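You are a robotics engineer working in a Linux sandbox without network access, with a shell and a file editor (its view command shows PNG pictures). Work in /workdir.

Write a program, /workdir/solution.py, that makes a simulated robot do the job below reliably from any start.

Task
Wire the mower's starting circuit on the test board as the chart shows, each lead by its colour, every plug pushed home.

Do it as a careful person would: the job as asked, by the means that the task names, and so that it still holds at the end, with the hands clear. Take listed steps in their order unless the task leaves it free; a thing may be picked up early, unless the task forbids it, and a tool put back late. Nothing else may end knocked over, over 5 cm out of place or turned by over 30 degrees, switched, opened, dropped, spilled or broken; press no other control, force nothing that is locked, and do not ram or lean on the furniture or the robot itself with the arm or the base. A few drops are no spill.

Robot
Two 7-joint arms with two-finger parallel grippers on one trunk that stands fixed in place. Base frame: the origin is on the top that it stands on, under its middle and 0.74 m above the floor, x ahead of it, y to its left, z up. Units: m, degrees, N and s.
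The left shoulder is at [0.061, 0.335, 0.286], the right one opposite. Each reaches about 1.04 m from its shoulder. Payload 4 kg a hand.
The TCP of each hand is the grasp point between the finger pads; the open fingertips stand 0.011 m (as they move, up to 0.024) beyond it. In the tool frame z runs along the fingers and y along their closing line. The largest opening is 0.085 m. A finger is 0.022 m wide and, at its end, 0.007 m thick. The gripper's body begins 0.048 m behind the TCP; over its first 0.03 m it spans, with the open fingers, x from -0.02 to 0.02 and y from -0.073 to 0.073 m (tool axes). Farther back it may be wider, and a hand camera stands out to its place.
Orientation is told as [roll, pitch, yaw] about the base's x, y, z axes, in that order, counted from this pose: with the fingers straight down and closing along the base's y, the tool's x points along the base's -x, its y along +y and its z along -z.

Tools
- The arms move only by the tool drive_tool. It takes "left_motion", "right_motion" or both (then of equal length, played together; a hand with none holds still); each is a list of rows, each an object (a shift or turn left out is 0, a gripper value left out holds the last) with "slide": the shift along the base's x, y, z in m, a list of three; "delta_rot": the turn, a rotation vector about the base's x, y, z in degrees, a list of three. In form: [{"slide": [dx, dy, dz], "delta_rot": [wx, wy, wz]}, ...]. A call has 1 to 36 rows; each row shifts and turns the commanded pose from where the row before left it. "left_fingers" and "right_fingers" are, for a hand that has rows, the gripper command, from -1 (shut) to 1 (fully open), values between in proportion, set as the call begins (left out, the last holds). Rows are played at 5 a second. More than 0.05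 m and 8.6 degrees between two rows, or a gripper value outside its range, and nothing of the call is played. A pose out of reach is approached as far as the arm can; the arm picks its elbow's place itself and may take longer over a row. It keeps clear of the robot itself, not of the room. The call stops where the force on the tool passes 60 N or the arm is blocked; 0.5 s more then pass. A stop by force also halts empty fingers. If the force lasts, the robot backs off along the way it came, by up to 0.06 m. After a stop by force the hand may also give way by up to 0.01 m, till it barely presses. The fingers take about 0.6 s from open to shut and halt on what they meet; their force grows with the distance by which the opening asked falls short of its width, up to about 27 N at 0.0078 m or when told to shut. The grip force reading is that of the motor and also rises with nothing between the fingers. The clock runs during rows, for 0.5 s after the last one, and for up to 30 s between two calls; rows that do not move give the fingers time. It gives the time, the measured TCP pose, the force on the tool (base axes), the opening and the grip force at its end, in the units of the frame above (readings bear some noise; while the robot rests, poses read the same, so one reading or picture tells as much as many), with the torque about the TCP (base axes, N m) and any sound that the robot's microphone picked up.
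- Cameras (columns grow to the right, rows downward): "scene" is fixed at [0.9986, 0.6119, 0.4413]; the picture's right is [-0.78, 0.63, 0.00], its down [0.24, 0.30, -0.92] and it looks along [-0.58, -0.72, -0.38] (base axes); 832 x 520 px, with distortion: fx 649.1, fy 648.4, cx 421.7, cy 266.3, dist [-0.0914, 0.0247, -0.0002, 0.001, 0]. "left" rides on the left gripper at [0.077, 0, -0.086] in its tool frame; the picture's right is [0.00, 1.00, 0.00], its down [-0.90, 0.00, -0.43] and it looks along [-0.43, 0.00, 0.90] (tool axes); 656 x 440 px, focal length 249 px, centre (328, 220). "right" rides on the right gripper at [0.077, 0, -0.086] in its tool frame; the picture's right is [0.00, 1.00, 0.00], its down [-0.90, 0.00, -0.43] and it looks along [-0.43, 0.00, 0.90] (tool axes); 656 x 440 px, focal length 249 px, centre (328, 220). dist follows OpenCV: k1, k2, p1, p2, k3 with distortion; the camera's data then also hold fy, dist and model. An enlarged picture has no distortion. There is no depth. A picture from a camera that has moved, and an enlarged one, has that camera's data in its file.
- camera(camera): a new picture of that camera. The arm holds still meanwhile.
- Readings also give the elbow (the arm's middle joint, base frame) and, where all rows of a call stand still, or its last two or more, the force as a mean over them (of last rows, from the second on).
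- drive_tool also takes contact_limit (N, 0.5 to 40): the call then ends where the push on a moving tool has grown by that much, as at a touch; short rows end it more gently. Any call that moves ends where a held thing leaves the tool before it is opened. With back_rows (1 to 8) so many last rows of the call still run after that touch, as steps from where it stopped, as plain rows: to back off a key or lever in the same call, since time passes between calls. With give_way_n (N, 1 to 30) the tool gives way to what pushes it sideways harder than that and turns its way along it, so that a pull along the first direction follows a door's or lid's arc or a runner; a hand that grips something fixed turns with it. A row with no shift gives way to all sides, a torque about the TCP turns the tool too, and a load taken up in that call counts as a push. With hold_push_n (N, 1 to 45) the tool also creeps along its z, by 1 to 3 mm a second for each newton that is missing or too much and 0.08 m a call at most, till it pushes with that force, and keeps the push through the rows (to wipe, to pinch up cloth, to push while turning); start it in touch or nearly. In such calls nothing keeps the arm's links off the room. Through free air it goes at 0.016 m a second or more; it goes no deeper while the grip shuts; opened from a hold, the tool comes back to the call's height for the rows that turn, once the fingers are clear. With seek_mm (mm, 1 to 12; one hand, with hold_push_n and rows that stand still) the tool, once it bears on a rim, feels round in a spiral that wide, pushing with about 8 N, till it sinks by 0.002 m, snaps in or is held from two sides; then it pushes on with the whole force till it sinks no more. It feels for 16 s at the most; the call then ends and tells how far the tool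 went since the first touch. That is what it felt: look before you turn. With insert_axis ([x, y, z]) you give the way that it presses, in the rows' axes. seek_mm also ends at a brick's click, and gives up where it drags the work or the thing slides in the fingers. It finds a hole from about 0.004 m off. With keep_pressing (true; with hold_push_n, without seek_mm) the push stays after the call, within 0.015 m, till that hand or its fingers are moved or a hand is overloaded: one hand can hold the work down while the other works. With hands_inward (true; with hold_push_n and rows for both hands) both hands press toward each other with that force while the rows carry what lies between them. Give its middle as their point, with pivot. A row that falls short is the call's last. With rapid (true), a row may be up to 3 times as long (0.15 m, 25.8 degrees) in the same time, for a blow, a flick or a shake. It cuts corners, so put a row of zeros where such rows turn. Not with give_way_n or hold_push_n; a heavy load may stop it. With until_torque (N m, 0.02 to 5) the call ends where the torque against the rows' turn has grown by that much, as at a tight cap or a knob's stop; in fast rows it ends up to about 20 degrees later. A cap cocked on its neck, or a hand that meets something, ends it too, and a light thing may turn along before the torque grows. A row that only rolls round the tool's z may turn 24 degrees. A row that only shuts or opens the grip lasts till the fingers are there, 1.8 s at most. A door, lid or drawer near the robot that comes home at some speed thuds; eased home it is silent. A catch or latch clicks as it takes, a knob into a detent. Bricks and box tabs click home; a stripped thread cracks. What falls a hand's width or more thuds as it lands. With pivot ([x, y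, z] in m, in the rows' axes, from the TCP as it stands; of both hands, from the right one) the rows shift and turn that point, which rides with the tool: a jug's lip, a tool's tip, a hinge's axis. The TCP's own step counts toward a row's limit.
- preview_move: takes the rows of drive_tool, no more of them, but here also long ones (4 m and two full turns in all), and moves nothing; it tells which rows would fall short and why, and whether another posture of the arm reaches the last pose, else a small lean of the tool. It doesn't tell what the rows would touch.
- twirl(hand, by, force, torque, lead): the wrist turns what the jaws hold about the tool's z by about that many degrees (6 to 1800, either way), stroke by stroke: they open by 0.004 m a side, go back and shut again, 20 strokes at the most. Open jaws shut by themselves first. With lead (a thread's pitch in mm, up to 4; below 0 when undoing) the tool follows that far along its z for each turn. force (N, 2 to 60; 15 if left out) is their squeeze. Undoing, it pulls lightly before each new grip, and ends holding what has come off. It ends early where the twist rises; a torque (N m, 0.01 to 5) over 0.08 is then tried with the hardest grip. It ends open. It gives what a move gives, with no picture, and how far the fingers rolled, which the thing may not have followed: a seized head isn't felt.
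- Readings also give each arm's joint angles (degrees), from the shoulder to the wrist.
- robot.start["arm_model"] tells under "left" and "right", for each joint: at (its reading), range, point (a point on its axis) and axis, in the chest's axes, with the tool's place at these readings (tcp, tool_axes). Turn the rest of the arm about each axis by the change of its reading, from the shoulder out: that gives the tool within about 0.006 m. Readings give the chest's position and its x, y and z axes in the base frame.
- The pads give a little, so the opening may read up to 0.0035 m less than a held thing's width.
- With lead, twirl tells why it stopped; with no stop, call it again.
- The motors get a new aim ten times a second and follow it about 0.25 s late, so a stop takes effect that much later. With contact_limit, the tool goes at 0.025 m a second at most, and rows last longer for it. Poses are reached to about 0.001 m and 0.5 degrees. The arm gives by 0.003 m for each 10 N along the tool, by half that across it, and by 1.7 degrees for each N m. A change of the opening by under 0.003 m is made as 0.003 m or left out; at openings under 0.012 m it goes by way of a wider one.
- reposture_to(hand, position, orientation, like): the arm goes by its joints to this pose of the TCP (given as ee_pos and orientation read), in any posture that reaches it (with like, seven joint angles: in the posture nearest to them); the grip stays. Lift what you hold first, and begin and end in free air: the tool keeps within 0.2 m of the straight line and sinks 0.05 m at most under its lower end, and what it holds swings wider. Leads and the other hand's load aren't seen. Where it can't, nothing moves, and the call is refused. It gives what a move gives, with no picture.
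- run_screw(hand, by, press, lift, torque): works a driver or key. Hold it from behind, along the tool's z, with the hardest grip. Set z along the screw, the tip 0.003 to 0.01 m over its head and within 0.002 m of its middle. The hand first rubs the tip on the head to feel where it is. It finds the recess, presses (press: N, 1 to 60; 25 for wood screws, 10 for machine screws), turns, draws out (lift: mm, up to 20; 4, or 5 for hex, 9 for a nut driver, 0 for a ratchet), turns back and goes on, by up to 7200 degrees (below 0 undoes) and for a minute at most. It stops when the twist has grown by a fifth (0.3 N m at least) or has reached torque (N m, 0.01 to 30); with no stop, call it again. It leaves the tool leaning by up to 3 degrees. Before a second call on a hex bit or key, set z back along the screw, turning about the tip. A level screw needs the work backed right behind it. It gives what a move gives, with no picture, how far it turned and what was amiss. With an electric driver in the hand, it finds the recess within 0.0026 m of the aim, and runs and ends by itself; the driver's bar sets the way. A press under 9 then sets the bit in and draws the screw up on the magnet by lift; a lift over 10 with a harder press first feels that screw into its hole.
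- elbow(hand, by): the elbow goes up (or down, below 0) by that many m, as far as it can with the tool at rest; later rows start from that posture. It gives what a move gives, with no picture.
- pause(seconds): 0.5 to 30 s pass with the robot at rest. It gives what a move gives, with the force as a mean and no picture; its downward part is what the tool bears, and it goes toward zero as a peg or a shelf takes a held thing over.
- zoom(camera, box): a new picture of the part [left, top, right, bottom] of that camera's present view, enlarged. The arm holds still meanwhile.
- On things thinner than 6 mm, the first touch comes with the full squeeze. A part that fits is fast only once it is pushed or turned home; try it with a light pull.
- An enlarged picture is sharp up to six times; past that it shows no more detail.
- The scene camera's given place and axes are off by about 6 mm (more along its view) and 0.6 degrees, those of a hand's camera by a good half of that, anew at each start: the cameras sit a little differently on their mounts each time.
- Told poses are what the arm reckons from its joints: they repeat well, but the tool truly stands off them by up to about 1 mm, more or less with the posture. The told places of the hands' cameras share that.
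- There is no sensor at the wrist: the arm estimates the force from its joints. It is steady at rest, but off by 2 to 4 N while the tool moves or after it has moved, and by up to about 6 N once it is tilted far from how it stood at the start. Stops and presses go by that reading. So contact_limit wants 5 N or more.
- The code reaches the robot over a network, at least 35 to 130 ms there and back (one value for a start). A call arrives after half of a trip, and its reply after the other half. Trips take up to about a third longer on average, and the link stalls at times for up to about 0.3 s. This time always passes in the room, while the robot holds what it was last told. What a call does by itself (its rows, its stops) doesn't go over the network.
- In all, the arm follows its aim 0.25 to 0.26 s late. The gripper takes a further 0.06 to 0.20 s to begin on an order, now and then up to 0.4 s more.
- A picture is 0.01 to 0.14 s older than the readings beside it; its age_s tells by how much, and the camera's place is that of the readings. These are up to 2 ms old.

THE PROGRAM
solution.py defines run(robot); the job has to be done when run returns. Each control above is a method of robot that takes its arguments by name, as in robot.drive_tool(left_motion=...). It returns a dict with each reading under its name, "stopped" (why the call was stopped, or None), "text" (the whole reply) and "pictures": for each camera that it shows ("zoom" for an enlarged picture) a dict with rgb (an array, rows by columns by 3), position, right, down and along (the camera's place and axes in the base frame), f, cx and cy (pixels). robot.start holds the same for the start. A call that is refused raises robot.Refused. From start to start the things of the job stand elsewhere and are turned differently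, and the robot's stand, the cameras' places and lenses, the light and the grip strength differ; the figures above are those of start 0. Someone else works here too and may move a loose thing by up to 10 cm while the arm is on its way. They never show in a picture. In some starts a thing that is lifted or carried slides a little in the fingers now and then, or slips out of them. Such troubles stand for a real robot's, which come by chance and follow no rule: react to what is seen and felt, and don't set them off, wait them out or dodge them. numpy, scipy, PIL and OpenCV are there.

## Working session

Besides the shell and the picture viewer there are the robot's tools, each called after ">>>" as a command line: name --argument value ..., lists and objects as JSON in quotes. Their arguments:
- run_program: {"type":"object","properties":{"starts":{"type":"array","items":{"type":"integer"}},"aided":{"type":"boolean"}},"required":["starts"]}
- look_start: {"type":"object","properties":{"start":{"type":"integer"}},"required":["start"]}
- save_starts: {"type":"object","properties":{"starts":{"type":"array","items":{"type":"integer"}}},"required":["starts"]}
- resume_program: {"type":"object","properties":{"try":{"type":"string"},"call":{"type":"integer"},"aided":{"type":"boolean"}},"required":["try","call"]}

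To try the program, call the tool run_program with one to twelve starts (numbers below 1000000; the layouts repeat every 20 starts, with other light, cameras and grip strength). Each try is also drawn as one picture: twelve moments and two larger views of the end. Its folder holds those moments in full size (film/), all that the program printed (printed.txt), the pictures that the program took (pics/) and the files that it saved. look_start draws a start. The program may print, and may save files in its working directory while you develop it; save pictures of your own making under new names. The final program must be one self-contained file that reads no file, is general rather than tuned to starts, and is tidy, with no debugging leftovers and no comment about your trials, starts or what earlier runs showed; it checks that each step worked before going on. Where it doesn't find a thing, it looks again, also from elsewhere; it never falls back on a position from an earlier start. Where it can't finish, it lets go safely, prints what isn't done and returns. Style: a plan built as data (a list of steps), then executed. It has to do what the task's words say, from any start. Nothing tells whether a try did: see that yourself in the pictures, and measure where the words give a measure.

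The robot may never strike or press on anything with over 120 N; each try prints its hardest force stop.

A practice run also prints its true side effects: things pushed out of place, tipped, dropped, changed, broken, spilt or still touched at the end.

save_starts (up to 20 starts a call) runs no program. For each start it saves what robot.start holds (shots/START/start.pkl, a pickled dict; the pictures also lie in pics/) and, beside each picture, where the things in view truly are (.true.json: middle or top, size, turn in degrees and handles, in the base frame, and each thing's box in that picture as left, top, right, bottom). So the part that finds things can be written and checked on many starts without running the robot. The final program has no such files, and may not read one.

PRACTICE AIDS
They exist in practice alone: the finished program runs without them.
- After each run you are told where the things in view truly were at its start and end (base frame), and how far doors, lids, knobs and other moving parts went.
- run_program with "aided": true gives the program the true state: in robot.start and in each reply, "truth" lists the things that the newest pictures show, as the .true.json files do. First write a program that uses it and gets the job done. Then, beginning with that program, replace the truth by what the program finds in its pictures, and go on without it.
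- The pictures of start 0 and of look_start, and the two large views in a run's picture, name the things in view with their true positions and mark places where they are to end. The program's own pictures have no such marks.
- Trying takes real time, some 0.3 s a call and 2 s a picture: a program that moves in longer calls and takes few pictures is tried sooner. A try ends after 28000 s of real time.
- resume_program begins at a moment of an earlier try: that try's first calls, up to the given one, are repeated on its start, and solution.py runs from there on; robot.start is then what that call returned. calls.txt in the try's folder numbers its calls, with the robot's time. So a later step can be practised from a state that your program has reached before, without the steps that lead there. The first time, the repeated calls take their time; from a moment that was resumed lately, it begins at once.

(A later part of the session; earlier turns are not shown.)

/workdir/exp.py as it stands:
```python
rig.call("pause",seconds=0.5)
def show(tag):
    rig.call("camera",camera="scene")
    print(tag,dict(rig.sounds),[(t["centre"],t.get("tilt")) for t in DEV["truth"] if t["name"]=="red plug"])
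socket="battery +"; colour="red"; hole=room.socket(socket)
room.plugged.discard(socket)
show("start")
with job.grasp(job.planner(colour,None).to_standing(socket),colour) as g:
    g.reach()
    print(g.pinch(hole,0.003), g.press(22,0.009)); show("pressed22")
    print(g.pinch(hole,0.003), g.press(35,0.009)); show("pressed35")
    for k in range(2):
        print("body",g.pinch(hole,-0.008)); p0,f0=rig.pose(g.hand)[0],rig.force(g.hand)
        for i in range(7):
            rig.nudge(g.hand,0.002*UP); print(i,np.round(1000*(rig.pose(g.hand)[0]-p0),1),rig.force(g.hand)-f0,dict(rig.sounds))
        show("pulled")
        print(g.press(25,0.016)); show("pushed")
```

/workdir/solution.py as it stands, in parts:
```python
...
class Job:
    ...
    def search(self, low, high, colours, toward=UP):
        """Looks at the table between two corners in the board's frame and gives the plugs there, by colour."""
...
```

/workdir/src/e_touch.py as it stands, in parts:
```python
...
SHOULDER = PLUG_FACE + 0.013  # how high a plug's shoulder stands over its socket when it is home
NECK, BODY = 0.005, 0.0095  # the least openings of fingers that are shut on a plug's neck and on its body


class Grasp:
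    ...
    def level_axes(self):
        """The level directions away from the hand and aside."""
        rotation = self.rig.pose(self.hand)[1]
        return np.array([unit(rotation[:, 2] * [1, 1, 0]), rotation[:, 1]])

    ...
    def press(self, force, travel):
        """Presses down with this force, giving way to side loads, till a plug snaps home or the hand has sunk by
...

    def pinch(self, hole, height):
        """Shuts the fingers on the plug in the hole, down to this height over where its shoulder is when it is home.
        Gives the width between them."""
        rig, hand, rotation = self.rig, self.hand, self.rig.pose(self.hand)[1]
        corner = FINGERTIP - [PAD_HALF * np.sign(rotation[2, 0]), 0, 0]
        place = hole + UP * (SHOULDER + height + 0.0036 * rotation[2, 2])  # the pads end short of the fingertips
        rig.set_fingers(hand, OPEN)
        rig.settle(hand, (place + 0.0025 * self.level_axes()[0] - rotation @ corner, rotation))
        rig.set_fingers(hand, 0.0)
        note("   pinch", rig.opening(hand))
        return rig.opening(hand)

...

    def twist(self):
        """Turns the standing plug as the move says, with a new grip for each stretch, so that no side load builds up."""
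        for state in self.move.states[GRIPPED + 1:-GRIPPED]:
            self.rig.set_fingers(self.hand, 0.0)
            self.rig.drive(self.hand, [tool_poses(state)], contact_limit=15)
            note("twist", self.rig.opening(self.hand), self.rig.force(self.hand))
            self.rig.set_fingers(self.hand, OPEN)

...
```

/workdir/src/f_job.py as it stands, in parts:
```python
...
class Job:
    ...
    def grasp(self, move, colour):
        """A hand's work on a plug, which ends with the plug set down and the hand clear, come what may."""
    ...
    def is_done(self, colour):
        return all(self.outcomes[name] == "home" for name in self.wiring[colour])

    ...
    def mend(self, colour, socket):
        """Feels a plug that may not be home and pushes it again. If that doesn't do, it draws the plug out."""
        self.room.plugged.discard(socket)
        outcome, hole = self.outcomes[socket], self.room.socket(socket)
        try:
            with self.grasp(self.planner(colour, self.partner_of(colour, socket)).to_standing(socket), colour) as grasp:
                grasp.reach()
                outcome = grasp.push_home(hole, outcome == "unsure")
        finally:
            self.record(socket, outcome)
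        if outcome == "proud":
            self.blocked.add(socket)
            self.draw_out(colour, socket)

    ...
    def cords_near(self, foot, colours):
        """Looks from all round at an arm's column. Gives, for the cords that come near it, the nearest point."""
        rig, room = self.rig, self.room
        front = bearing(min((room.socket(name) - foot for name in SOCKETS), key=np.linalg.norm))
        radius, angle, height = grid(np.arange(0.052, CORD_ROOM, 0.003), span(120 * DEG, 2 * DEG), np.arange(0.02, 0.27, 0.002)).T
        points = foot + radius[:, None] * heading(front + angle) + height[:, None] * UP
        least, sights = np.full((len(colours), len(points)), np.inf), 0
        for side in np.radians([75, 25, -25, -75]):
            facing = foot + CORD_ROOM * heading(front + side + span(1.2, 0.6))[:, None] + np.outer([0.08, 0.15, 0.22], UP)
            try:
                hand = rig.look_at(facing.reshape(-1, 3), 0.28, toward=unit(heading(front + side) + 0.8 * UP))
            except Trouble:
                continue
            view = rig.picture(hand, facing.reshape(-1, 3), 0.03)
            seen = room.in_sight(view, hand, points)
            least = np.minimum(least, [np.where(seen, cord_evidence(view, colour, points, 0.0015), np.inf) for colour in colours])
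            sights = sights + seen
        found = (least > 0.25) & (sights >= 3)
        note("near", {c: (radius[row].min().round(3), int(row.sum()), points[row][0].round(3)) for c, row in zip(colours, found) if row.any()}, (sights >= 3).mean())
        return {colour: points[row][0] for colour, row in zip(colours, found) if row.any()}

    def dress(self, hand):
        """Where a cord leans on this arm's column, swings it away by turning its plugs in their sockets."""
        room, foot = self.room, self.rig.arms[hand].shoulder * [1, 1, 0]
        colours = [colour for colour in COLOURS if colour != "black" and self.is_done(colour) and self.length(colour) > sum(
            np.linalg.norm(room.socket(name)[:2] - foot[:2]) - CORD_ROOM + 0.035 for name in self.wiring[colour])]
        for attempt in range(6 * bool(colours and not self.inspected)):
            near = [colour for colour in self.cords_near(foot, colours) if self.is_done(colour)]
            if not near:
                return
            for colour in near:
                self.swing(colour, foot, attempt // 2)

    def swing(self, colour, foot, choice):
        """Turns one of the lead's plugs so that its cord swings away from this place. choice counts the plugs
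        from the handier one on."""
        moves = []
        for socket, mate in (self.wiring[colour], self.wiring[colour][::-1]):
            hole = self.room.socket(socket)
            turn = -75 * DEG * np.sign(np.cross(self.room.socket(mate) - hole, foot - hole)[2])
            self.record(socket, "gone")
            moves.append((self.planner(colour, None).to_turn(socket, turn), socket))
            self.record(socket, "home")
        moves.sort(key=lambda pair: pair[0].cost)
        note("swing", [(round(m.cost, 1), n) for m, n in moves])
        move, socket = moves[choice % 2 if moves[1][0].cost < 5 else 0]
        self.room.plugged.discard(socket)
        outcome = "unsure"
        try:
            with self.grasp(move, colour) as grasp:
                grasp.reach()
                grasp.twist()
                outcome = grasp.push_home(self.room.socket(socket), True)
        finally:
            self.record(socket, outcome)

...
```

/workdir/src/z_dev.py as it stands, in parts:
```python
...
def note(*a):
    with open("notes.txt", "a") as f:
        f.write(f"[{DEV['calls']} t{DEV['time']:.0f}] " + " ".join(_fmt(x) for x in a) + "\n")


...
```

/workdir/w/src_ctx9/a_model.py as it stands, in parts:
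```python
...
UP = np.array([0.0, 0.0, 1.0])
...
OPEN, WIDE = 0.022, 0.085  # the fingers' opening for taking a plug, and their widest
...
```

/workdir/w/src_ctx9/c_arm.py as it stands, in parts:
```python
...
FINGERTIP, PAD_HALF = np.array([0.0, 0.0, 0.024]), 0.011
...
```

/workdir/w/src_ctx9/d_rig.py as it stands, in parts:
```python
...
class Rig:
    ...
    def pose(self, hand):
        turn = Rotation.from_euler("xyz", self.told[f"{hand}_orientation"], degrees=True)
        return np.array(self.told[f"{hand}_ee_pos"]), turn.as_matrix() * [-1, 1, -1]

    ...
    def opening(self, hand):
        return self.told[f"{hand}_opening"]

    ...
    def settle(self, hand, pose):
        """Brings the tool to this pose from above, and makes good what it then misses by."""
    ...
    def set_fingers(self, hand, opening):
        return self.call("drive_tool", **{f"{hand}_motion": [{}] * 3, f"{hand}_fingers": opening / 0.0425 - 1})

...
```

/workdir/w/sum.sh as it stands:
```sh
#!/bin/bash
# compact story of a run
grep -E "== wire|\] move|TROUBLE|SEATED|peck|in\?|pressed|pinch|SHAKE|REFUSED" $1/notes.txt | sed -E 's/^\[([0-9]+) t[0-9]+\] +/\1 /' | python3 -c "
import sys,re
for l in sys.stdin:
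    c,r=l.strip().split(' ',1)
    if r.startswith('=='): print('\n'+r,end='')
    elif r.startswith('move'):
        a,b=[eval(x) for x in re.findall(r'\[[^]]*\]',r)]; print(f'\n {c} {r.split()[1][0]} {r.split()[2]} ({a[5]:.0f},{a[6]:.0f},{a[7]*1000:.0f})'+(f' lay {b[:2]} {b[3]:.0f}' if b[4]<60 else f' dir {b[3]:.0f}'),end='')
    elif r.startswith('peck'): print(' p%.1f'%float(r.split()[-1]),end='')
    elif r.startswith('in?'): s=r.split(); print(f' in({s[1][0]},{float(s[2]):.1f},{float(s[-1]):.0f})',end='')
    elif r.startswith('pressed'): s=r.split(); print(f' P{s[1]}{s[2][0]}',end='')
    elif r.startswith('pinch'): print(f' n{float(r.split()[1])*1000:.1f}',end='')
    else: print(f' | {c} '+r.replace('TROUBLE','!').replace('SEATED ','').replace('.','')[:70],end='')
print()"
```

```bash
cd /workdir; head -60 runs/031*/moves.txt | sed -E 's/q\[[^]]*\]//; s/\{?"(left|right) joints allow[^]]*\]//' | cut -c1-200
```

```text
613 t977.5 repos right [0.3638, -0.4862, 0.3499] [-4.4, -15.1, 163.2] F[-0.8, -1.2, -2.6] op 0.0224 0.1  [ 2. -0.  3.  0. -1. -0.  1.]  
614 t979.6 repos right [0.3033, -0.2638, 0.3176] [-14.0, -26.8, -139.1] F[0.2, -0.1, -0.5] op 0.0224 0.1  [ 1. -0.  1. -0. -0.  0.  0.]  
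615 t981.7 repos right [0.1537, -0.1989, 0.3086] [-28.2, -33.9, -77.9] F[0.7, 0.6, -0.2] op 0.0224 0.0  [-1.  0. -1.  0.  0.  0. -0.]  
617 t984.1 repos right [0.1885, -0.2411, 0.3097] [-14.9, -41.0, -120.3] F[0.7, 0.5, 0.4] op 0.0224 0.1  [ 1.  0.  0. -0.  0.  0. -0.]  
618 t985.8 repos right [0.2066, -0.2892, 0.3157] [0.0, -41.2, -164.4] F[-0.2, 0.7, -0.9] op 0.0224 0.1  [ 1.  0.  1.  0. -0.  0.  0.]  
620 t990.8 repos right [0.2322, -0.3833, 0.2914] [44.8, -15.9, 83.1] F[1.1, 1.0, -1.5] op 0.0224 0.1  [-2.  0. -2. -0.  0. -0. -1.]  
622 t994.0 repos right [0.13, -0.4966, 0.2913] [44.9, -16.3, 33.0] F[1.5, -0.7, -2.8] op 0.0224 0.0  [-0. -0. -0.  0.  0. -0. -0.]  
624 t998.0 repos right [0.1541, -0.4653, 0.246] [45.7, 30.4, 51.8] F[-0.2, 0.9, -1.3] op 0.0224 0.1  [-1.  0. -1. -0.  0.  0. -0.]  
625 t1001.2 repos right [0.2128, -0.449, 0.2189] [0.1, 60.0, 44.8] F[-2.0, -0.2, 0.7] op 0.0224 0.2  [-0. -0. -1.  0.  0. -0. -0.]  
626 t1002.7 drive right [0.1942, -0.4673, 0.1431] [0.1, 60.1, 45.2] F[-0.1, 1.1, 0.5] op 0.0224 0.0    }
627 t1005.3 drive right [0.1764, -0.486, 0.1284] [0.0, 60.0, 45.2] F[0.5, 2.1, -1.3] op 0.0224 0.2    }
628 t1006.8 drive right [0.1762, -0.4859, 0.1286] [0.1, 60.1, 45.2] F[-0.3, 2.8, 0.0] op 0.012 27.9    }
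629 t1008.2 drive right [0.1813, -0.4931, 0.1285] [-0.2, 59.9, 19.7] F[0.9, 4.8, -0.3] op 0.012 29.3    }
630 t1009.6 drive right [0.1811, -0.4941, 0.1285] [-0.2, 59.9, 19.7] F[0.2, 2.1, -0.4] op 0.0216 0.1    }
631 t1011.1 drive right [0.181, -0.494, 0.1287] [-0.4, 59.9, 19.6] F[-0.1, 1.1, 0.8] op 0.012 28.5    }
632 t1012.5 drive right [0.1829, -0.5031, 0.1287] [0.2, 59.6, -4.9] F[1.5, 0.4, -0.9] op 0.012 28.9    }
633 t1013.8 drive right [0.183, -0.503, 0.1286] [-0.2, 60.1, -5.2] F[0.2, 0.5, -1.9] op 0.0216 0.0    }
634 t1015.2 drive right [0.1824, -0.5032, 0.1288] [-0.5, 60.2, -5.4] F[-2.2, -0.4, 1.2] op 0.012 29.2    }
635 t1016.5 drive right [0.1801, -0.5118, 0.1289] [-0.1, 59.5, -29.8] F[1.4, -0.6, 1.6] op 0.012 28.7    }
636 t1017.9 drive right [0.1795, -0.5114, 0.1279] [0.6, 59.8, -29.6] F[1.2, 0.3, -1.9] op 0.0216 0.1    }
637 t1019.1 drive right [0.1796, -0.5114, 0.128] [0.6, 59.8, -29.6] F[1.2, 0.4, -1.9] op 0.0216 0.1    }
638 t1021.0 drive right [0.1718, -0.5069, 0.147] [0.6, 59.8, -29.6] F[-0.3, 0.9, -1.9] op 0.0216 0.3    }
639 t1022.8 drive right [0.1711, -0.5071, 0.1504] [0.2, 60.2, -29.9] F[-2.0, -2.6, 8.6] op 0.0064 28.5    }
640 t1025.1 drive right [0.1708, -0.5071, 0.1516] [-0.1, 60.5, -30.2] F[0.5, 2.3, -1.8] op 0.0216 0.1    , 'heard': 'pop'}
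641 t1031.1 drive right [0.2242, -0.5371, 0.2415] [0.4, 59.5, -29.6] F[0.6, -0.7, -3.6] op 0.0216 0.1    }
642 t1031.8 drive right [0.2242, -0.5369, 0.2412] [0.5, 59.5, -29.6] F[0.6, -0.7, -3.6] op 0.0216 0.0    }
643 t1034.2 drive right [0.2069, -0.527, 0.2535] [0.1, -0.1, -29.9] F[-0.7, 0.0, -1.4] op 0.0216 0.0    }
644 t1035.9 drive right [0.2069, -0.527, 0.2534] [0.1, -0.1, -29.9] F[-0.6, 0.0, -1.5] op 0.0852 0.1    }
645 t1038.9 drive right [0.2062, -0.5267, 0.3136] [0.0, -0.1, -29.9] F[-1.4, 1.2, -1.3] op 0.0852 0.1    }
646 t1040.7 drive right [0.2064, -0.5266, 0.3134] [-0.2, 0.2, -29.9] F[-2.0, 0.4, -2.3] op 0.0224 0.0    }
647 t1043.7 repos right [0.2696, -0.3677, 0.3057] [7.6, 13.5, 52.1] F[-0.1, -1.2, -1.1] op 0.0224 0.1  [-2. -0. -1.  0. -0. -0. -0.]  
648 t1046.5 repos right [0.2128, -0.2274, 0.2958] [30.3, 1.9, 133.7] F[-1.1, -0.5, -0.4] op 0.0224 0.1  [-1. -0. -0.  0.  0. -0.  0.]  
649 t1049.2 repos right [0.0969, -0.1736, 0.3089] [28.1, -34.0, -150.6] F[0.3, 1.2, 1.3] op 0.0224 0.2  [-2.  0. -2. -0.  0. -0. -1.]  
651 t1051.6 repos right [0.1576, -0.1909, 0.299] [38.8, -27.0, 169.3] F[0.3, -1.0, -0.8] op 0.0224 0.1  [-0. -0. -0.  0. -0. -0.  0.]  
652 t1053.3 repos right [0.2113, -0.232, 0.2911] [44.7, -16.0, 132.7] F[-0.6, 1.5, 0.9] op 0.0224 0.0  [ 0. -0.  0. -0.  0.  0.  0.]  
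654 t1056.4 repos right [0.2323, -0.3832, 0.291] [44.8, -16.1, 82.9] F[-1.7, -0.7, -0.7] op 0.0224 0.1  [ 1.  0.  1. -0. -0.  0.  0.]  
656 t1058.7 repos right [0.1586, -0.4557, 0.3029] [38.9, -4.8, 42.0] F[0.3, 1.8, -2.6] op 0.0224 0.1  [ 0.  0.  0. -0. -0.  0.  0.]  
658 t1062.3 repos right [0.1664, -0.4511, 0.2548] [37.3, 35.5, 52.6] F[0.2, 0.1, -1.0] op 0.0224 0.0  [-0. -0. -0.  0.  0. -0. -0.]  
659 t1065.2 repos right [0.2126, -0.4488, 0.218] [0.0, 60.0, 45.0] F[0.1, 0.0, 0.2] op 0.0224 0.0  [-1. -0. -1. -0.  0.  0. -1.]  
660 t1066.7 drive right [0.194, -0.4678, 0.1441] [0.0, 60.1, 44.9] F[-1.5, -0.2, 0.4] op 0.0224 0.0    }
661 t1069.3 drive right [0.1761, -0.4853, 0.1283] [0.0, 60.0, 44.9] F[0.5, -0.1, -1.4] op 0.0224 0.1    }
662 t1070.6 drive right [0.1765, -0.4854, 0.1282] [-0.2, 60.0, 44.8] F[1.6, -1.4, -1.3] op 0.012 28.4    }
663 t1072.0 drive right [0.1811, -0.4928, 0.1287] [0.5, 59.6, 20.5] F[0.8, 4.3, 0.9] op 0.012 28.7    }
664 t1073.8 drive right [0.1812, -0.4927, 0.1287] [0.4, 59.7, 20.5] F[-0.6, 0.9, 0.8] op 0.0216 0.0    }
665 t1075.3 drive right [0.1813, -0.4926, 0.1286] [0.5, 59.8, 20.6] F[0.0, 0.1, 1.1] op 0.012 28.7    }
666 t1076.7 drive right [0.1815, -0.5012, 0.1284] [0.8, 60.1, -4.2] F[0.6, 6.1, -1.2] op 0.012 28.1    }
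667 t1078.5 drive right [0.1817, -0.501, 0.1284] [0.8, 60.1, -4.1] F[0.7, 0.9, -1.8] op 0.0216 0.2    }
668 t1080.0 drive right [0.1818, -0.5011, 0.1283] [0.7, 60.2, -4.1] F[0.8, 0.0, -1.9] op 0.012 29.1    }
669 t1081.4 drive right [0.1791, -0.509, 0.1286] [0.8, 60.3, -29.8] F[2.4, 9.6, -0.9] op 0.012 28.6    }
670 t1083.2 drive right [0.1792, -0.5089, 0.1286] [1.1, 60.3, -29.5] F[1.0, 0.2, -0.3] op 0.0216 0.0    }
671 t1084.3 drive right [0.1792, -0.5089, 0.1286] [1.1, 60.3, -29.5] F[0.8, 0.3, -0.2] op 0.0216 0.0    }
672 t1086.4 drive right [0.1719, -0.5128, 0.1478] [-0.9, 59.9, -31.2] F[0.5, 1.5, -0.2] op 0.0216 0.2    }
673 t1087.2 drive right [0.1722, -0.5073, 0.1458] [0.8, 60.4, -29.7] F[-0.2, -1.1, -1.6] op 0.0216 0.1    }
674 t1087.9 drive right [0.1724, -0.5074, 0.1475] [0.8, 60.3, -29.7] F[1.8, -1.1, -1.4] op 0.0216 0.0    }
675 t1089.6 drive right [0.173, -0.5059, 0.1473] [2.0, 60.1, -28.9] F[3.6, 4.8, -2.0] op 0.0072 29.2    }
676 t1091.5 drive right [0.173, -0.5058, 0.1472] [2.0, 60.1, -28.9] F[0.2, 1.0, -2.0] op 0.022 0.1    }
677 t1097.5 drive right [0.2241, -0.5398, 0.2421] [1.3, 60.3, -29.5] F[2.5, -1.0, -2.2] op 0.022 0.0    }
678 t1100.2 repos right [0.2877, -0.3722, 0.2446] [53.8, 28.0, 67.9] F[-0.1, 1.0, 0.2] op 0.022 0.0  [-0. -0. -0. -0. -0. -0. -0.]  
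679 t1102.6 repos right [0.2267, -0.222, 0.2764] [51.3, -12.2, 130.6] F[0.8, 0.2, 0.3] op 0.022 0.1  [-1.  0. -1. -0.  0. -0. -1.]  
680 t1104.9 repos right [0.0966, -0.174, 0.3087] [28.0, -33.8, -150.4] F[0.1, 0.3, 0.9] op 0.022 0.1  [-2.  1. -2. -0.  0.  0. -1.]  
```

```bash
cd /workdir; mkdir -p w/src_ctx10 && cp src/*.py w/src_ctx10/; rm -f exp.py
python3 - <<'EOF'
import re
p='src/e_touch.py'; s=open(p).read()
s=s.replace('''NECK, BODY = 0.005, 0.0095  # the least openings of fingers that are shut on a plug's neck and on its body
''','''NECK, BODY = 0.005, 0.0098  # the least openings of fingers that are shut on a plug's neck and on its body
GAUGE = 0.0085  # an opening that clears a plug's neck but not its body
''')
a=s.index('    def pinch(self, hole, height):'); b=s.index('    def twist(self):')
s=s[:a]+'''    def pinch(self, hole, height, opening):
        """Closes the fingers on the plug in the hole, down to this height over where its shoulder is when it is home.
        Gives the width that is left between them."""
        rig, hand, rotation = self.rig, self.hand, self.rig.pose(self.hand)[1]
        corner = FINGERTIP - [PAD_HALF * np.sign(rotation[2, 0]), 0, 0]
        place = hole + UP * (SHOULDER + height + 0.0036 * rotation[2, 2])  # the pads end short of the fingertips
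        rig.set_fingers(hand, OPEN)
        rig.settle(hand, (place + 0.0025 * self.level_axes()[0] - rotation @ corner, rotation))
        rig.set_fingers(hand, opening)
        note("   pinch", rig.opening(hand))
        return rig.opening(hand)

    def feels_plug(self, hole):
        return self.pinch(hole, -0.005, GAUGE) > BODY

    def gauge(self, hole):
        """Feels, just over where its shoulder should be, how the plug stands in the hole: "home" or "proud"."""
        return "proud" if self.pinch(hole, 0.0012, GAUGE) > BODY else "home"

    def push_home(self, hole, snapped):
        """Pushes the plug that stands in the hole by its neck, till it has snapped and feels home.
        Tells how it stands: "home", "proud" or "gone"."""
        outcome = self.gauge(hole) if snapped else "proud"
        for force in (32, 42):
            if outcome == "proud" and not self.weak:
                if self.pinch(hole, 0.0075, 0.0) < NECK:
                    return self.gauge(hole) if self.feels_plug(hole) else "gone"
                if self.press(force, 0.009) or snapped:
                    return self.gauge(hole)
        return outcome

'''+s[b:]
open(p,'w').write(s)

p='src/f_job.py'; s=open(p).read()
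s=s.replace('''                outcome = grasp.push_home(hole, outcome == "unsure")
''','''                outcome = grasp.push_home(hole, outcome == "unsure") if grasp.feels_plug(hole) else "gone"
''')
s=s.replace('''                grasp.twist()
                outcome = grasp.push_home(self.room.socket(socket), True)
''','''                grasp.twist()
                outcome = "home"
''')
s=s.replace('np.arange(0.02, 0.27, 0.002)).T','np.arange(0.13, 0.27, 0.002)).T')
s=s.replace('np.outer([0.08, 0.15, 0.22], UP)','np.outer([0.11, 0.17, 0.23], UP)')
s=s.replace('''        for attempt in range(6 * bool(colours and not self.inspected)):
            near = [colour for colour in self.cords_near(foot, colours) if self.is_done(colour)]
            if not near:
                return''','''        for attempt in range(4 * bool(colours and not self.inspected)):
            near = [colour for colour in self.cords_near(foot, colours) if self.is_done(colour)]
            if not near or self.rig.sounds["pop"]:
                return''')
open(p,'w').write(s)
EOF
grep -n "cords_near" -A3 src/f_job.py | head -20; cat src/c_arm.py | sed -n 90,175p
```

```text
354:    def cords_near(self, foot, colours):
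355-        """Looks from all round at an arm's column. Gives, for the cords that come near it, the nearest point."""
356-        rig, room = self.rig, self.room
357-        front = bearing(min((room.socket(name) - foot for name in SOCKETS), key=np.linalg.norm))
--
381:            near = [colour for colour in self.cords_near(foot, colours) if self.is_done(colour)]
382-            if not near or self.rig.sounds["pop"]:
383-                return
384-            for colour in near:
        joints = np.concatenate([joints, flipped], -2) * self.signs
        return joints, self.shoulder + self.upper * upper, self.shoulder + aim

    def strain(self, joints):
        """The cost of joint angles near their limits."""
        margin = np.minimum(joints - self.limits[0], self.limits[1] - joints)
        return crowding(margin - 3 * DEG, 15 * DEG).sum(-1)

    def capsules(self, joints):
        """The arm above its shoulder as capsules: one end, the other, radius."""
        tcp, _, pivots, _ = self.forward(joints)
        return [(pivots[1], pivots[3], 0.06), (pivots[3], pivots[5], 0.06), (pivots[5], tcp, 0.1)]


class Room:
    """What the arms have to keep clear of."""

    def __init__(self, arms):
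        self.board = self.chart = None
        self.plugged = set()  # the sockets that hold a plug
        self.posts = [(arm.shoulder * [1, 1, 0], arm.shoulder, 0.05) for arm in arms.values()]
        self.posts += [(np.zeros(3), np.array([-0.2, 0, 1.0]), 0.035), (np.zeros(3), np.array([0.04, 0, 0.08]), 0.05)]
        self.arms = {hand: arm.capsules(arm.rest) for hand, arm in arms.items()}

    def socket(self, name):
        return placed(self.board, SOCKETS[name])

    def tall_things(self, points, hand, own_base=True):
        """The distance from the robot's other parts, from the chart and from the unseen room behind the robot."""
        posts = [post for name, post in zip(HANDS + (None, None), self.posts) if own_base or name != hand]
        posts += self.arms[other(hand)]
        distance = np.min([segment_distance(points, a, b) - radius for a, b, radius in posts], 0)
        distance = np.minimum(distance, box_distance(points, (-9, -9, -9), (-0.07, 9, 0.27)))
        if self.chart is not None:
            local = relative(self.chart, points)
            top = CHART_HEIGHT * np.sin(CHART_SLOPE)
            body = box_distance(local, (-CHART_DEPTH, -CHART_HALF_WIDTH, -9), (0, CHART_HALF_WIDTH, top))
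            face = local[..., 0] * np.sin(CHART_SLOPE) + local[..., 2] * np.cos(CHART_SLOPE)
            distance = np.minimum(distance, np.maximum(body, face) - 0.005)
        return distance

    def in_sight(self, view, hand, points):
        """Which of the points the picture shows with neither the board, the chart nor the robot before them."""
        seen = view.shows(points)
        shown = points[seen]
        sights = shown + np.array([0, 0.04, 0.1, 0.2, 0.35, 0.5, 0.65])[:, None, None] * (view.eye - shown)
        seen[seen] = ~hidden_by_board(self.board, view.eye, shown) & (self.tall_things(sights, hand) > 0).all(0)
        return seen

    def low_things(self, points):
        """The distance from the board and the plugs in it, with the rise of their cords."""
        distance = np.full(points.shape[:-1], 0.05)
        if self.board is not None:
            local = relative(self.board, points)
            near = (np.abs(local) < [0.2, 0.3, 0.26]).all(-1)
            local = local[near]
            distances = [box_distance(local, low, high) for low, high, _ in BOARD_BOXES]
            for name in self.plugged:
                foot = np.array(SOCKETS[name])
                distances.append(segment_distance(local, foot, foot + UP * 0.055) - 0.007)
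            distance[near] = np.minimum(np.min(distances, 0), 0.05)
        return distance

    def hand_cost(self, hand, position, rotation, balls, wanted=0.015):
        """The cost of the hand's nearness to things, at each of the tool's poses."""
        centres, radii = carried(position, rotation, balls[:, :3]), balls[:, 3]
        low = np.minimum(self.low_things(centres), np.where(radii > 0.015, centres[..., 2], 1)) - radii
        low = np.where(low + radii < 0.05, low, 1)
        tall = self.tall_things(centres, hand) - radii
        return crowding(low.min(-1), wanted) + crowding(tall.min(-1), 0.04)

    def link_cost(self, hand, shoulder, elbow, wrist):
        """The cost of the upper arm's and the forearm's nearness to things."""
        points = [shoulder + t * (elbow - shoulder) for t in (0.6, 1.0)]
        points += [elbow + t * (wrist - elbow) for t in (0.25, 0.5, 0.75)]
        points = np.stack(points, -2)
        clearance = np.minimum(self.tall_things(points, hand, own_base=False), points[..., 2] - 0.15)
        return crowding(clearance.min(-1) - 0.055, 0.05)


def other(hand):
    return HANDS[1 - HANDS.index(hand)]
```

```bash
cd /workdir; cat > build.py <<'EOF'
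import glob,sys,re
files=sorted(glob.glob('/workdir/src/[a-y]*.py'))
dev=len(sys.argv)>1 and sys.argv[1]=='dev'
if dev: files.append('/workdir/src/z_dev.py')
text=''.join(open(f).read() for f in files)
if not dev:
    text=''.join(l for l in text.splitlines(True) if not re.match(r'\s*(note|dev_\w+)\(',l))
    assert not re.search(r'\bnote\(|\bdev_',text)
open('/workdir/solution.py','w').write(text)
compile(text,'s','exec')
EOF
python3 build.py && wc solution.py && python3 -m pyflakes solution.py 2>&1 | head; python3 build.py dev
```

```text
  2278  14619 122381 solution.py
python3.13: No module named pyflakes
```

>>> run_program --starts '[435,438,503,507]' --aided true

```text
start 435: the program ran to its end; ended at 1547 s after 824 calls; force stops 0; side effects: none; picture: runs/033_start435/film.png
truly, at the start (base frame, m): red lead middle [0.105, -0.66, 0.003]; red plug middle [0.228, -0.682, 0.006], turned 91.0 degrees; red plug middle [0.227, -0.634, 0.006], turned 91.0 degrees; blue lead middle [0.242, -0.158, 0.003]; blue plug middle [0.35, -0.14, 0.006], turned 128.0 degrees; blue plug middle [0.321, -0.103, 0.006], turned 128.0 degrees; black lead middle [0.259, -0.737, 0.003]; black plug middle [0.377, -0.695, 0.006], turned 120.0 degrees; black plug middle [0.352, -0.654, 0.006], turned 120.0 degrees; yellow lead middle [0.179, -0.007, 0.003]; yellow plug middle [0.3, -0.004, 0.006], turned 103.0 degrees; yellow plug middle [0.289, 0.043, 0.006], turned 103.0 degrees; rusty rewind spring middle [0.332, 0.19, 0.006], turned 90.0 degrees
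truly, at the end (base frame, m): red lead middle [0.15, -0.395, 0.168]; red plug middle [0.156, -0.3, 0.083], turned -170.0 degrees; red plug middle [0.161, -0.501, 0.11], turned -22.0 degrees; blue lead middle [0.302, 0.004, 0.015]; blue plug middle [0.265, -0.052, 0.006], turned 55.0 degrees; blue plug middle [0.294, 0.068, 0.009], turned -77.0 degrees; black lead middle [0.223, -0.525, 0.113]; black plug middle [0.266, -0.393, 0.063], turned 31.0 degrees; black plug middle [0.161, -0.569, 0.109], turned 123.0 degrees; yellow lead middle [0.212, -0.422, 0.152]; yellow plug middle [0.156, -0.346, 0.083], turned 74.0 degrees; yellow plug middle [0.266, -0.488, 0.063], turned -161.0 degrees; rusty rewind spring middle [0.332, 0.19, 0.006], turned 90.0 degrees; yellow scrap tray middle [0.142, 0.16, 0.014], turned 90.0 degrees; rope reel middle [0.212, 0.31, 0.014], turned 90.0 degrees
TROUBLE in wire the blue lead it took too many attempts
aborted in wire the blue lead
plugged 6 doubted {} failures [0, 0, 7, 0]

start 438: the program ran to its end; ended at 956 s after 535 calls; force stops 0; side effects: none; picture: runs/033_start438/film.png
truly, at the start (base frame, m): red lead middle [0.199, -0.845, 0.001]; red plug middle [0.32, -0.812, 0.006], turned 117.0 degrees; red plug middle [0.299, -0.77, 0.006], turned 117.0 degrees; blue lead middle [0.261, -0.095, 0.003]; blue plug middle [0.359, -0.136, 0.006], turned 81.0 degrees; blue plug middle [0.366, -0.088, 0.006], turned 81.0 degrees; black lead middle [0.202, -0.655, 0.003]; black plug middle [0.316, -0.704, 0.006], turned 74.0 degrees; black plug middle [0.329, -0.658, 0.006], turned 74.0 degrees; yellow lead middle [0.191, 0.058, 0.003]; yellow plug middle [0.291, 0.006, 0.006], turned 61.0 degrees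; yellow plug middle [0.314, 0.048, 0.006], turned 61.0 degrees; rusty rewind spring middle [0.332, 0.19, 0.006], turned 90.0 degrees; yellow scrap tray middle [0.142, 0.16, 0.014], turned 90.0 degrees; rope reel middle [0.212, 0.31, 0.014], turned 90.0 degrees
truly, at the end (base frame, m): red lead middle [0.13, -0.402, 0.129]; red plug middle [0.161, -0.501, 0.11], turned 27.0 degrees; red plug middle [0.156, -0.3, 0.083], turned -101.0 degrees; blue lead middle [0.215, -0.302, 0.154]; blue plug middle [0.156, -0.254, 0.083], turned 95.0 degrees; blue plug middle [0.266, -0.347, 0.064], turned -118.0 degrees; black lead middle [0.212, -0.487, 0.157]; black plug middle [0.266, -0.393, 0.063], turned 15.0 degrees; black plug middle [0.161, -0.569, 0.109], turned 102.0 degrees; yellow lead middle [0.181, -0.446, 0.126]; yellow plug middle [0.266, -0.488, 0.063], turned -45.0 degrees; yellow plug middle [0.156, -0.346, 0.083], turned 54.0 degrees
All four leads are wired as the chart shows.
plugged 8 doubted {} failures [0, 0, 0, 0]

start 503: the program ran to its end; ended at 791 s after 475 calls; force stops 0; side effects: none; picture: runs/033_start503/film.png
truly, at the start (base frame, m): red lead middle [0.341, -0.446, 0.003]; red plug middle [0.451, -0.511, 0.006], turned 68.0 degrees; red plug middle [0.461, -0.469, 0.006], turned 70.0 degrees; blue lead middle [0.359, 0.202, 0.003]; blue plug middle [0.455, 0.158, 0.006], turned 79.0 degrees; blue plug middle [0.464, 0.205, 0.006], turned 79.0 degrees; black lead middle [0.419, -0.396, 0.004]; black plug middle [0.543, -0.383, 0.006], turned 106.0 degrees; black plug middle [0.529, -0.336, 0.006], turned 106.0 degrees; yellow lead middle [0.355, 0.27, 0.003]; yellow plug middle [0.479, 0.277,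 0.006], turned 117.0 degrees; yellow plug middle [0.457, 0.319, 0.006], turned 117.0 degrees; wiring chart middle [0.179, 0.027, 0.133], turned 86.0 degrees
truly, at the end (base frame, m): red lead middle [0.325, -0.098, 0.169]; red plug middle [0.361, -0.201, 0.109], turned 167.0 degrees; red plug middle [0.356, 0.0, 0.083], turned -147.0 degrees; blue lead middle [0.424, 0.023, 0.157]; blue plug middle [0.356, 0.046, 0.083], turned 77.0 degrees; blue plug middle [0.466, -0.047, 0.063], turned 101.0 degrees; black lead middle [0.39, -0.21, 0.119]; black plug middle [0.466, -0.093, 0.063], turned 16.0 degrees; black plug middle [0.361, -0.269, 0.109], turned -3.0 degrees; yellow lead middle [0.426, -0.119, 0.117]; yellow plug middle [0.356, -0.046, 0.083], turned 77.0 degrees; yellow plug middle [0.466, -0.188, 0.063], turned -174.0 degrees; leaflet middle [0.093, 0.79, 0.133], turned 90.0 degrees
All four leads are wired as the chart shows.
plugged 8 doubted {} failures [0, 0, 0, 0]

start 507: the program ran to its end; ended at 1093 s after 642 calls; force stops 0; side effects: none; picture: runs/033_start507/film.png
truly, at the start (base frame, m): red lead middle [0.161, -0.848, 0.003]; red plug middle [0.276, -0.897, 0.006], turned 78.0 degrees; red plug middle [0.286, -0.85, 0.006], turned 78.0 degrees; blue lead middle [0.118, -0.246, 0.003]; black lead middle [0.261, -0.818, 0.003]; black plug middle [0.386, -0.837, 0.006], turned 121.0 degrees; black plug middle [0.361, -0.796, 0.006], turned 121.0 degrees; yellow lead middle [0.137, -0.052, 0.003]; yellow plug middle [0.239, -0.112, 0.006], turned 68.0 degrees; yellow plug middle [0.257, -0.068, 0.006], turned 68.0 degrees; rusty rewind spring middle [0.332, 0.09, 0.006], turned 90.0 degrees
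truly, at the end (base frame, m): red lead middle [0.109, -0.502, 0.137]; red plug middle [0.161, -0.601, 0.109], turned 103.0 degrees; red plug middle [0.156, -0.4, 0.083], turned -163.0 degrees; blue lead middle [0.197, -0.384, 0.092]; blue plug middle [0.156, -0.354, 0.083], turned 148.0 degrees; blue plug middle [0.266, -0.447, 0.063], turned -116.0 degrees; black lead middle [0.212, -0.618, 0.108]; black plug middle [0.161, -0.669, 0.109], turned 117.0 degrees; black plug middle [0.266, -0.493, 0.064], turned -109.0 degrees; yellow lead middle [0.215, -0.477, 0.089]; yellow plug middle [0.266, -0.588, 0.063], turned -110.0 degrees; yellow plug middle [0.156, -0.446, 0.083], turned 72.0 degrees
All four leads are wired as the chart shows.
plugged 8 doubted {} failures [0, 0, 0, 0]
```

```bash
cd /workdir; w/sum.sh runs/033_start435; for s in 438 503 507; do w/sum.sh runs/033_start$s; grep near runs/033_start$s/notes.txt; done
```

```text
== wire the yellow lead
 86 r 2.4 (15,180,0) dir -15 p7.0 in(T,7.2,0) P22- n6.8 P32s n8.0 | 129 solenoid COIL [-0  1  0]
 140 l 1.1 (15,180,0) dir 60 p1.6 P10- in(T,8.5,0) P22s n7.6 | 184 switch START [0 0 0]
== wire the red lead
 193 r 4.2 (-20,180,0) lay [0.273, -0.66] 26
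 221 r 0.9 (23,180,0) dir 30 p7.1 in(T,7.0,0) P22s n9.2 | 255 battery + [0 1 0]
 261 r 1.4 (41,0,0) dir -0 p4.3 P10- in(T,8.5,2) P22s n7.2 | 300 solenoid IN [0 1 0]
== wire the blue lead
 306 l 2 (15,180,0) dir 45 p6.2 in(T,5.9,2) P22s n8.0 | 347 solenoid OUT [0 1 0] | 358 ! no way was found to handle its plug | 362 ! no way was found to handle its plug
 362 l 2.1 (15,180,0) lay [0.312, -0.099] 0
 390 l 2.2 (37,180,0) dir -0 p7.3 in(T,7.6,1) P22s n7.6 | 427 solenoid OUT [0 1 0] | 438 ! no way was found to handle its plug | 443 ! no way was found to handle its plug
 443 l 1.9 (15,180,0) lay [0.312, -0.039] 15
 475 l 3 (48,0,0) dir -225 p5.0 P10- in(T,7.8,0) P22- n6.0 P32s n11.2 p1.2 P10- in(T,6.5,2) P22- n6.8 P32s n8.0 | 563 solenoid OUT [0 1 0] | 576 ! no way was found to handle its plug | 580 ! no way was found to handle its plug
 580 l 1.5 (37,180,0) lay [0.292, 0.061] 45 | 600 ! it took too many attempts
== wire the black lead
 609 r 1.3 (30,180,0) dir 30 p5.6 P10- in(T,6.4,0) P22s n7.6 | 650 battery - [-0  1  0]
 655 r 0.8 (23,180,0) dir 15 p7.7 in(T,8.2,0) P22s n9.6 | 691 motor - [0 1 0]
 700 r 0.5 (45,0,0) dir 420
 725 r 0.5 (45,0,0) dir 420
 751 r 0.9 (30,180,0) dir -30
 784 r 0.9 (30,180,0) dir -30
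 814 l 2.8 (23,180,0) dir 15 | 824 ! its plug isn't where it was seen

== wire the yellow lead
 103 r 2.3 (23,180,0) dir -30 p5.4 P10- in(T,6.4,1) P22s n9.2 | 143 solenoid COIL [-0  0  0]
 148 l 2.3 (30,180,0) dir 60 p5.7 P10- in(T,9.8,0) P22s n9.2 | 189 switch START [0 0 0]
== wire the red lead
 198 r 1.4 (23,180,0) dir 30 p-0.9 p7.9 in(T,8.4,0) P22s n9.2 | 241 battery + [-1  0  0]
 246 r 1.8 (15,180,0) dir 60 p5.3 P10- in(T,6.5,0) P22s n9.2 | 285 solenoid IN [0 0 0]
== wire the blue lead
 290 l 2 (30,180,0) dir 0 p7.8 in(T,7.7,0) P22s n9.2 | 331 solenoid OUT [0 0 0]
 344 l 2.3 (37,180,0) dir 75 p4.1 P10- in(T,7.5,3) n7.1 P32s n8.4 | 389 motor + [0 0 1]
== wire the black lead
 398 r 1.3 (15,180,0) dir 15 p7.2 in(T,7.1,1) P22s n7.6 | 439 battery - [-0  0  0]
 443 r 0.9 (23,180,0) dir -0 p7.0 in(T,7.3,0) P22s n9.2 | 481 motor - [0 0 0]
 492 r 0.8 (30,180,0) dir -30
[492 t874] near {'red': (0.055, 280, array([ 0.068, -0.384,  0.176]))} 0.5484
[523 t944] near {} 0.6386

== wire the yellow lead
 87 r 1.7 (30,180,0) dir -15 p6.4 in(T,6.9,0) P22s n9.3 | 124 solenoid COIL [0 0 0]
 133 l 1.7 (30,180,0) dir 45 | 140 ! its plug lies askew
 140 l 1.4 (30,180,0) dir 45 p6.0 in(T,5.7,1) P22s n9.3 | 176 switch START [ 0 -0  0]
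== wire the red lead
 185 r 2.1 (23,180,0) dir 75 p4.3 P10- in(T,8.8,0) P22s n9.3 | 223 battery + [ 0 -0  0]
 230 l 1.2 (41,0,0) dir 15 p7.0 in(T,6.6,4) P22s n9.3 | 267 solenoid IN [0 0 0]
== wire the blue lead
 272 r 1 (30,180,0) dir -15 p6.3 in(T,6.0,0) P22s n9.0 | 313 solenoid OUT [0 0 0]
 319 r 1 (23,180,0) dir -45 | 325 ! its plug lies askew
 325 r 0.9 (30,180,0) dir -45 p3.0 P10- p5.6 P10- in(T,8.4,1) P22s n9.3 | 371 motor + [0 0 0]
== wire the black lead
 378 r 1.6 (15,180,0) dir -90 p7.1 in(T,7.2,0) P22s n9.0 | 414 battery - [-0 -0  0]
 418 r 2.2 (23,180,0) dir -30 p4.5 P10- in(T,7.6,1) P22s n9.0 | 459 motor - [0 0 0]

== wire the yellow lead
 78 r 2.4 (15,180,0) dir -15 p6.2 in(T,6.4,1) P22s n9.6 | 113 solenoid COIL [0 0 0]
 118 r 3.5 (-25,0,0) lay [0.393, -0.539] -21
 146 r 1.2 (15,180,0) dir 15 | 154 ! its plug lies askew
 154 r 0.9 (15,180,0) dir 15 p8.0 in(T,7.7,1) P22s n8.9 | 188 switch START [ 0 -0  0]
== wire the red lead
 195 r 1 (30,180,0) dir 15 p5.7 P10- in(T,8.0,1) P22s n9.2 | 234 battery + [0 0 0]
 240 r 1.4 (30,180,0) dir 0 | 247 ! its plug lies askew
 247 r 1 (30,180,0) dir -0 p5.6 P10- in(T,6.7,0) P22s n8.1 | 284 solenoid IN [0 0 0]
== wire the blue lead
 290 l 2.1 (0,0,0) lay [0.251, 0.021] 81
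 360 l 0.6 (30,180,0) dir 45 p4.3 P10- in(T,8.7,1) P22s n9.6 | 403 solenoid OUT [1 0 0]
 415 l 3.6 (-40,180,0) lay [0.252, -0.179] 61
 442 l 2.8 (15,180,7) dir 60 | 448 ! its plug lies askew
 448 l 1.8 (37,180,0) dir 75 p5.8 P10- in(T,10.2,0) n7.0 P32s n8.1 | 494 motor + [1 0 0]
== wire the black lead
 503 r 1.1 (30,180,0) dir 30 p8.0 in(T,8.0,0) n7.8 P32s n8.1 | 544 battery - [0 0 0]
 549 r 3 (-40,180,0) lay [0.373, -0.759] -8
 577 r 2.1 (15,180,0) dir 0 p8.6 in(T,8.6,0) P22s n9.2 | 612 motor - [0 0 1]
[630 t1082] near {} 0.638
```

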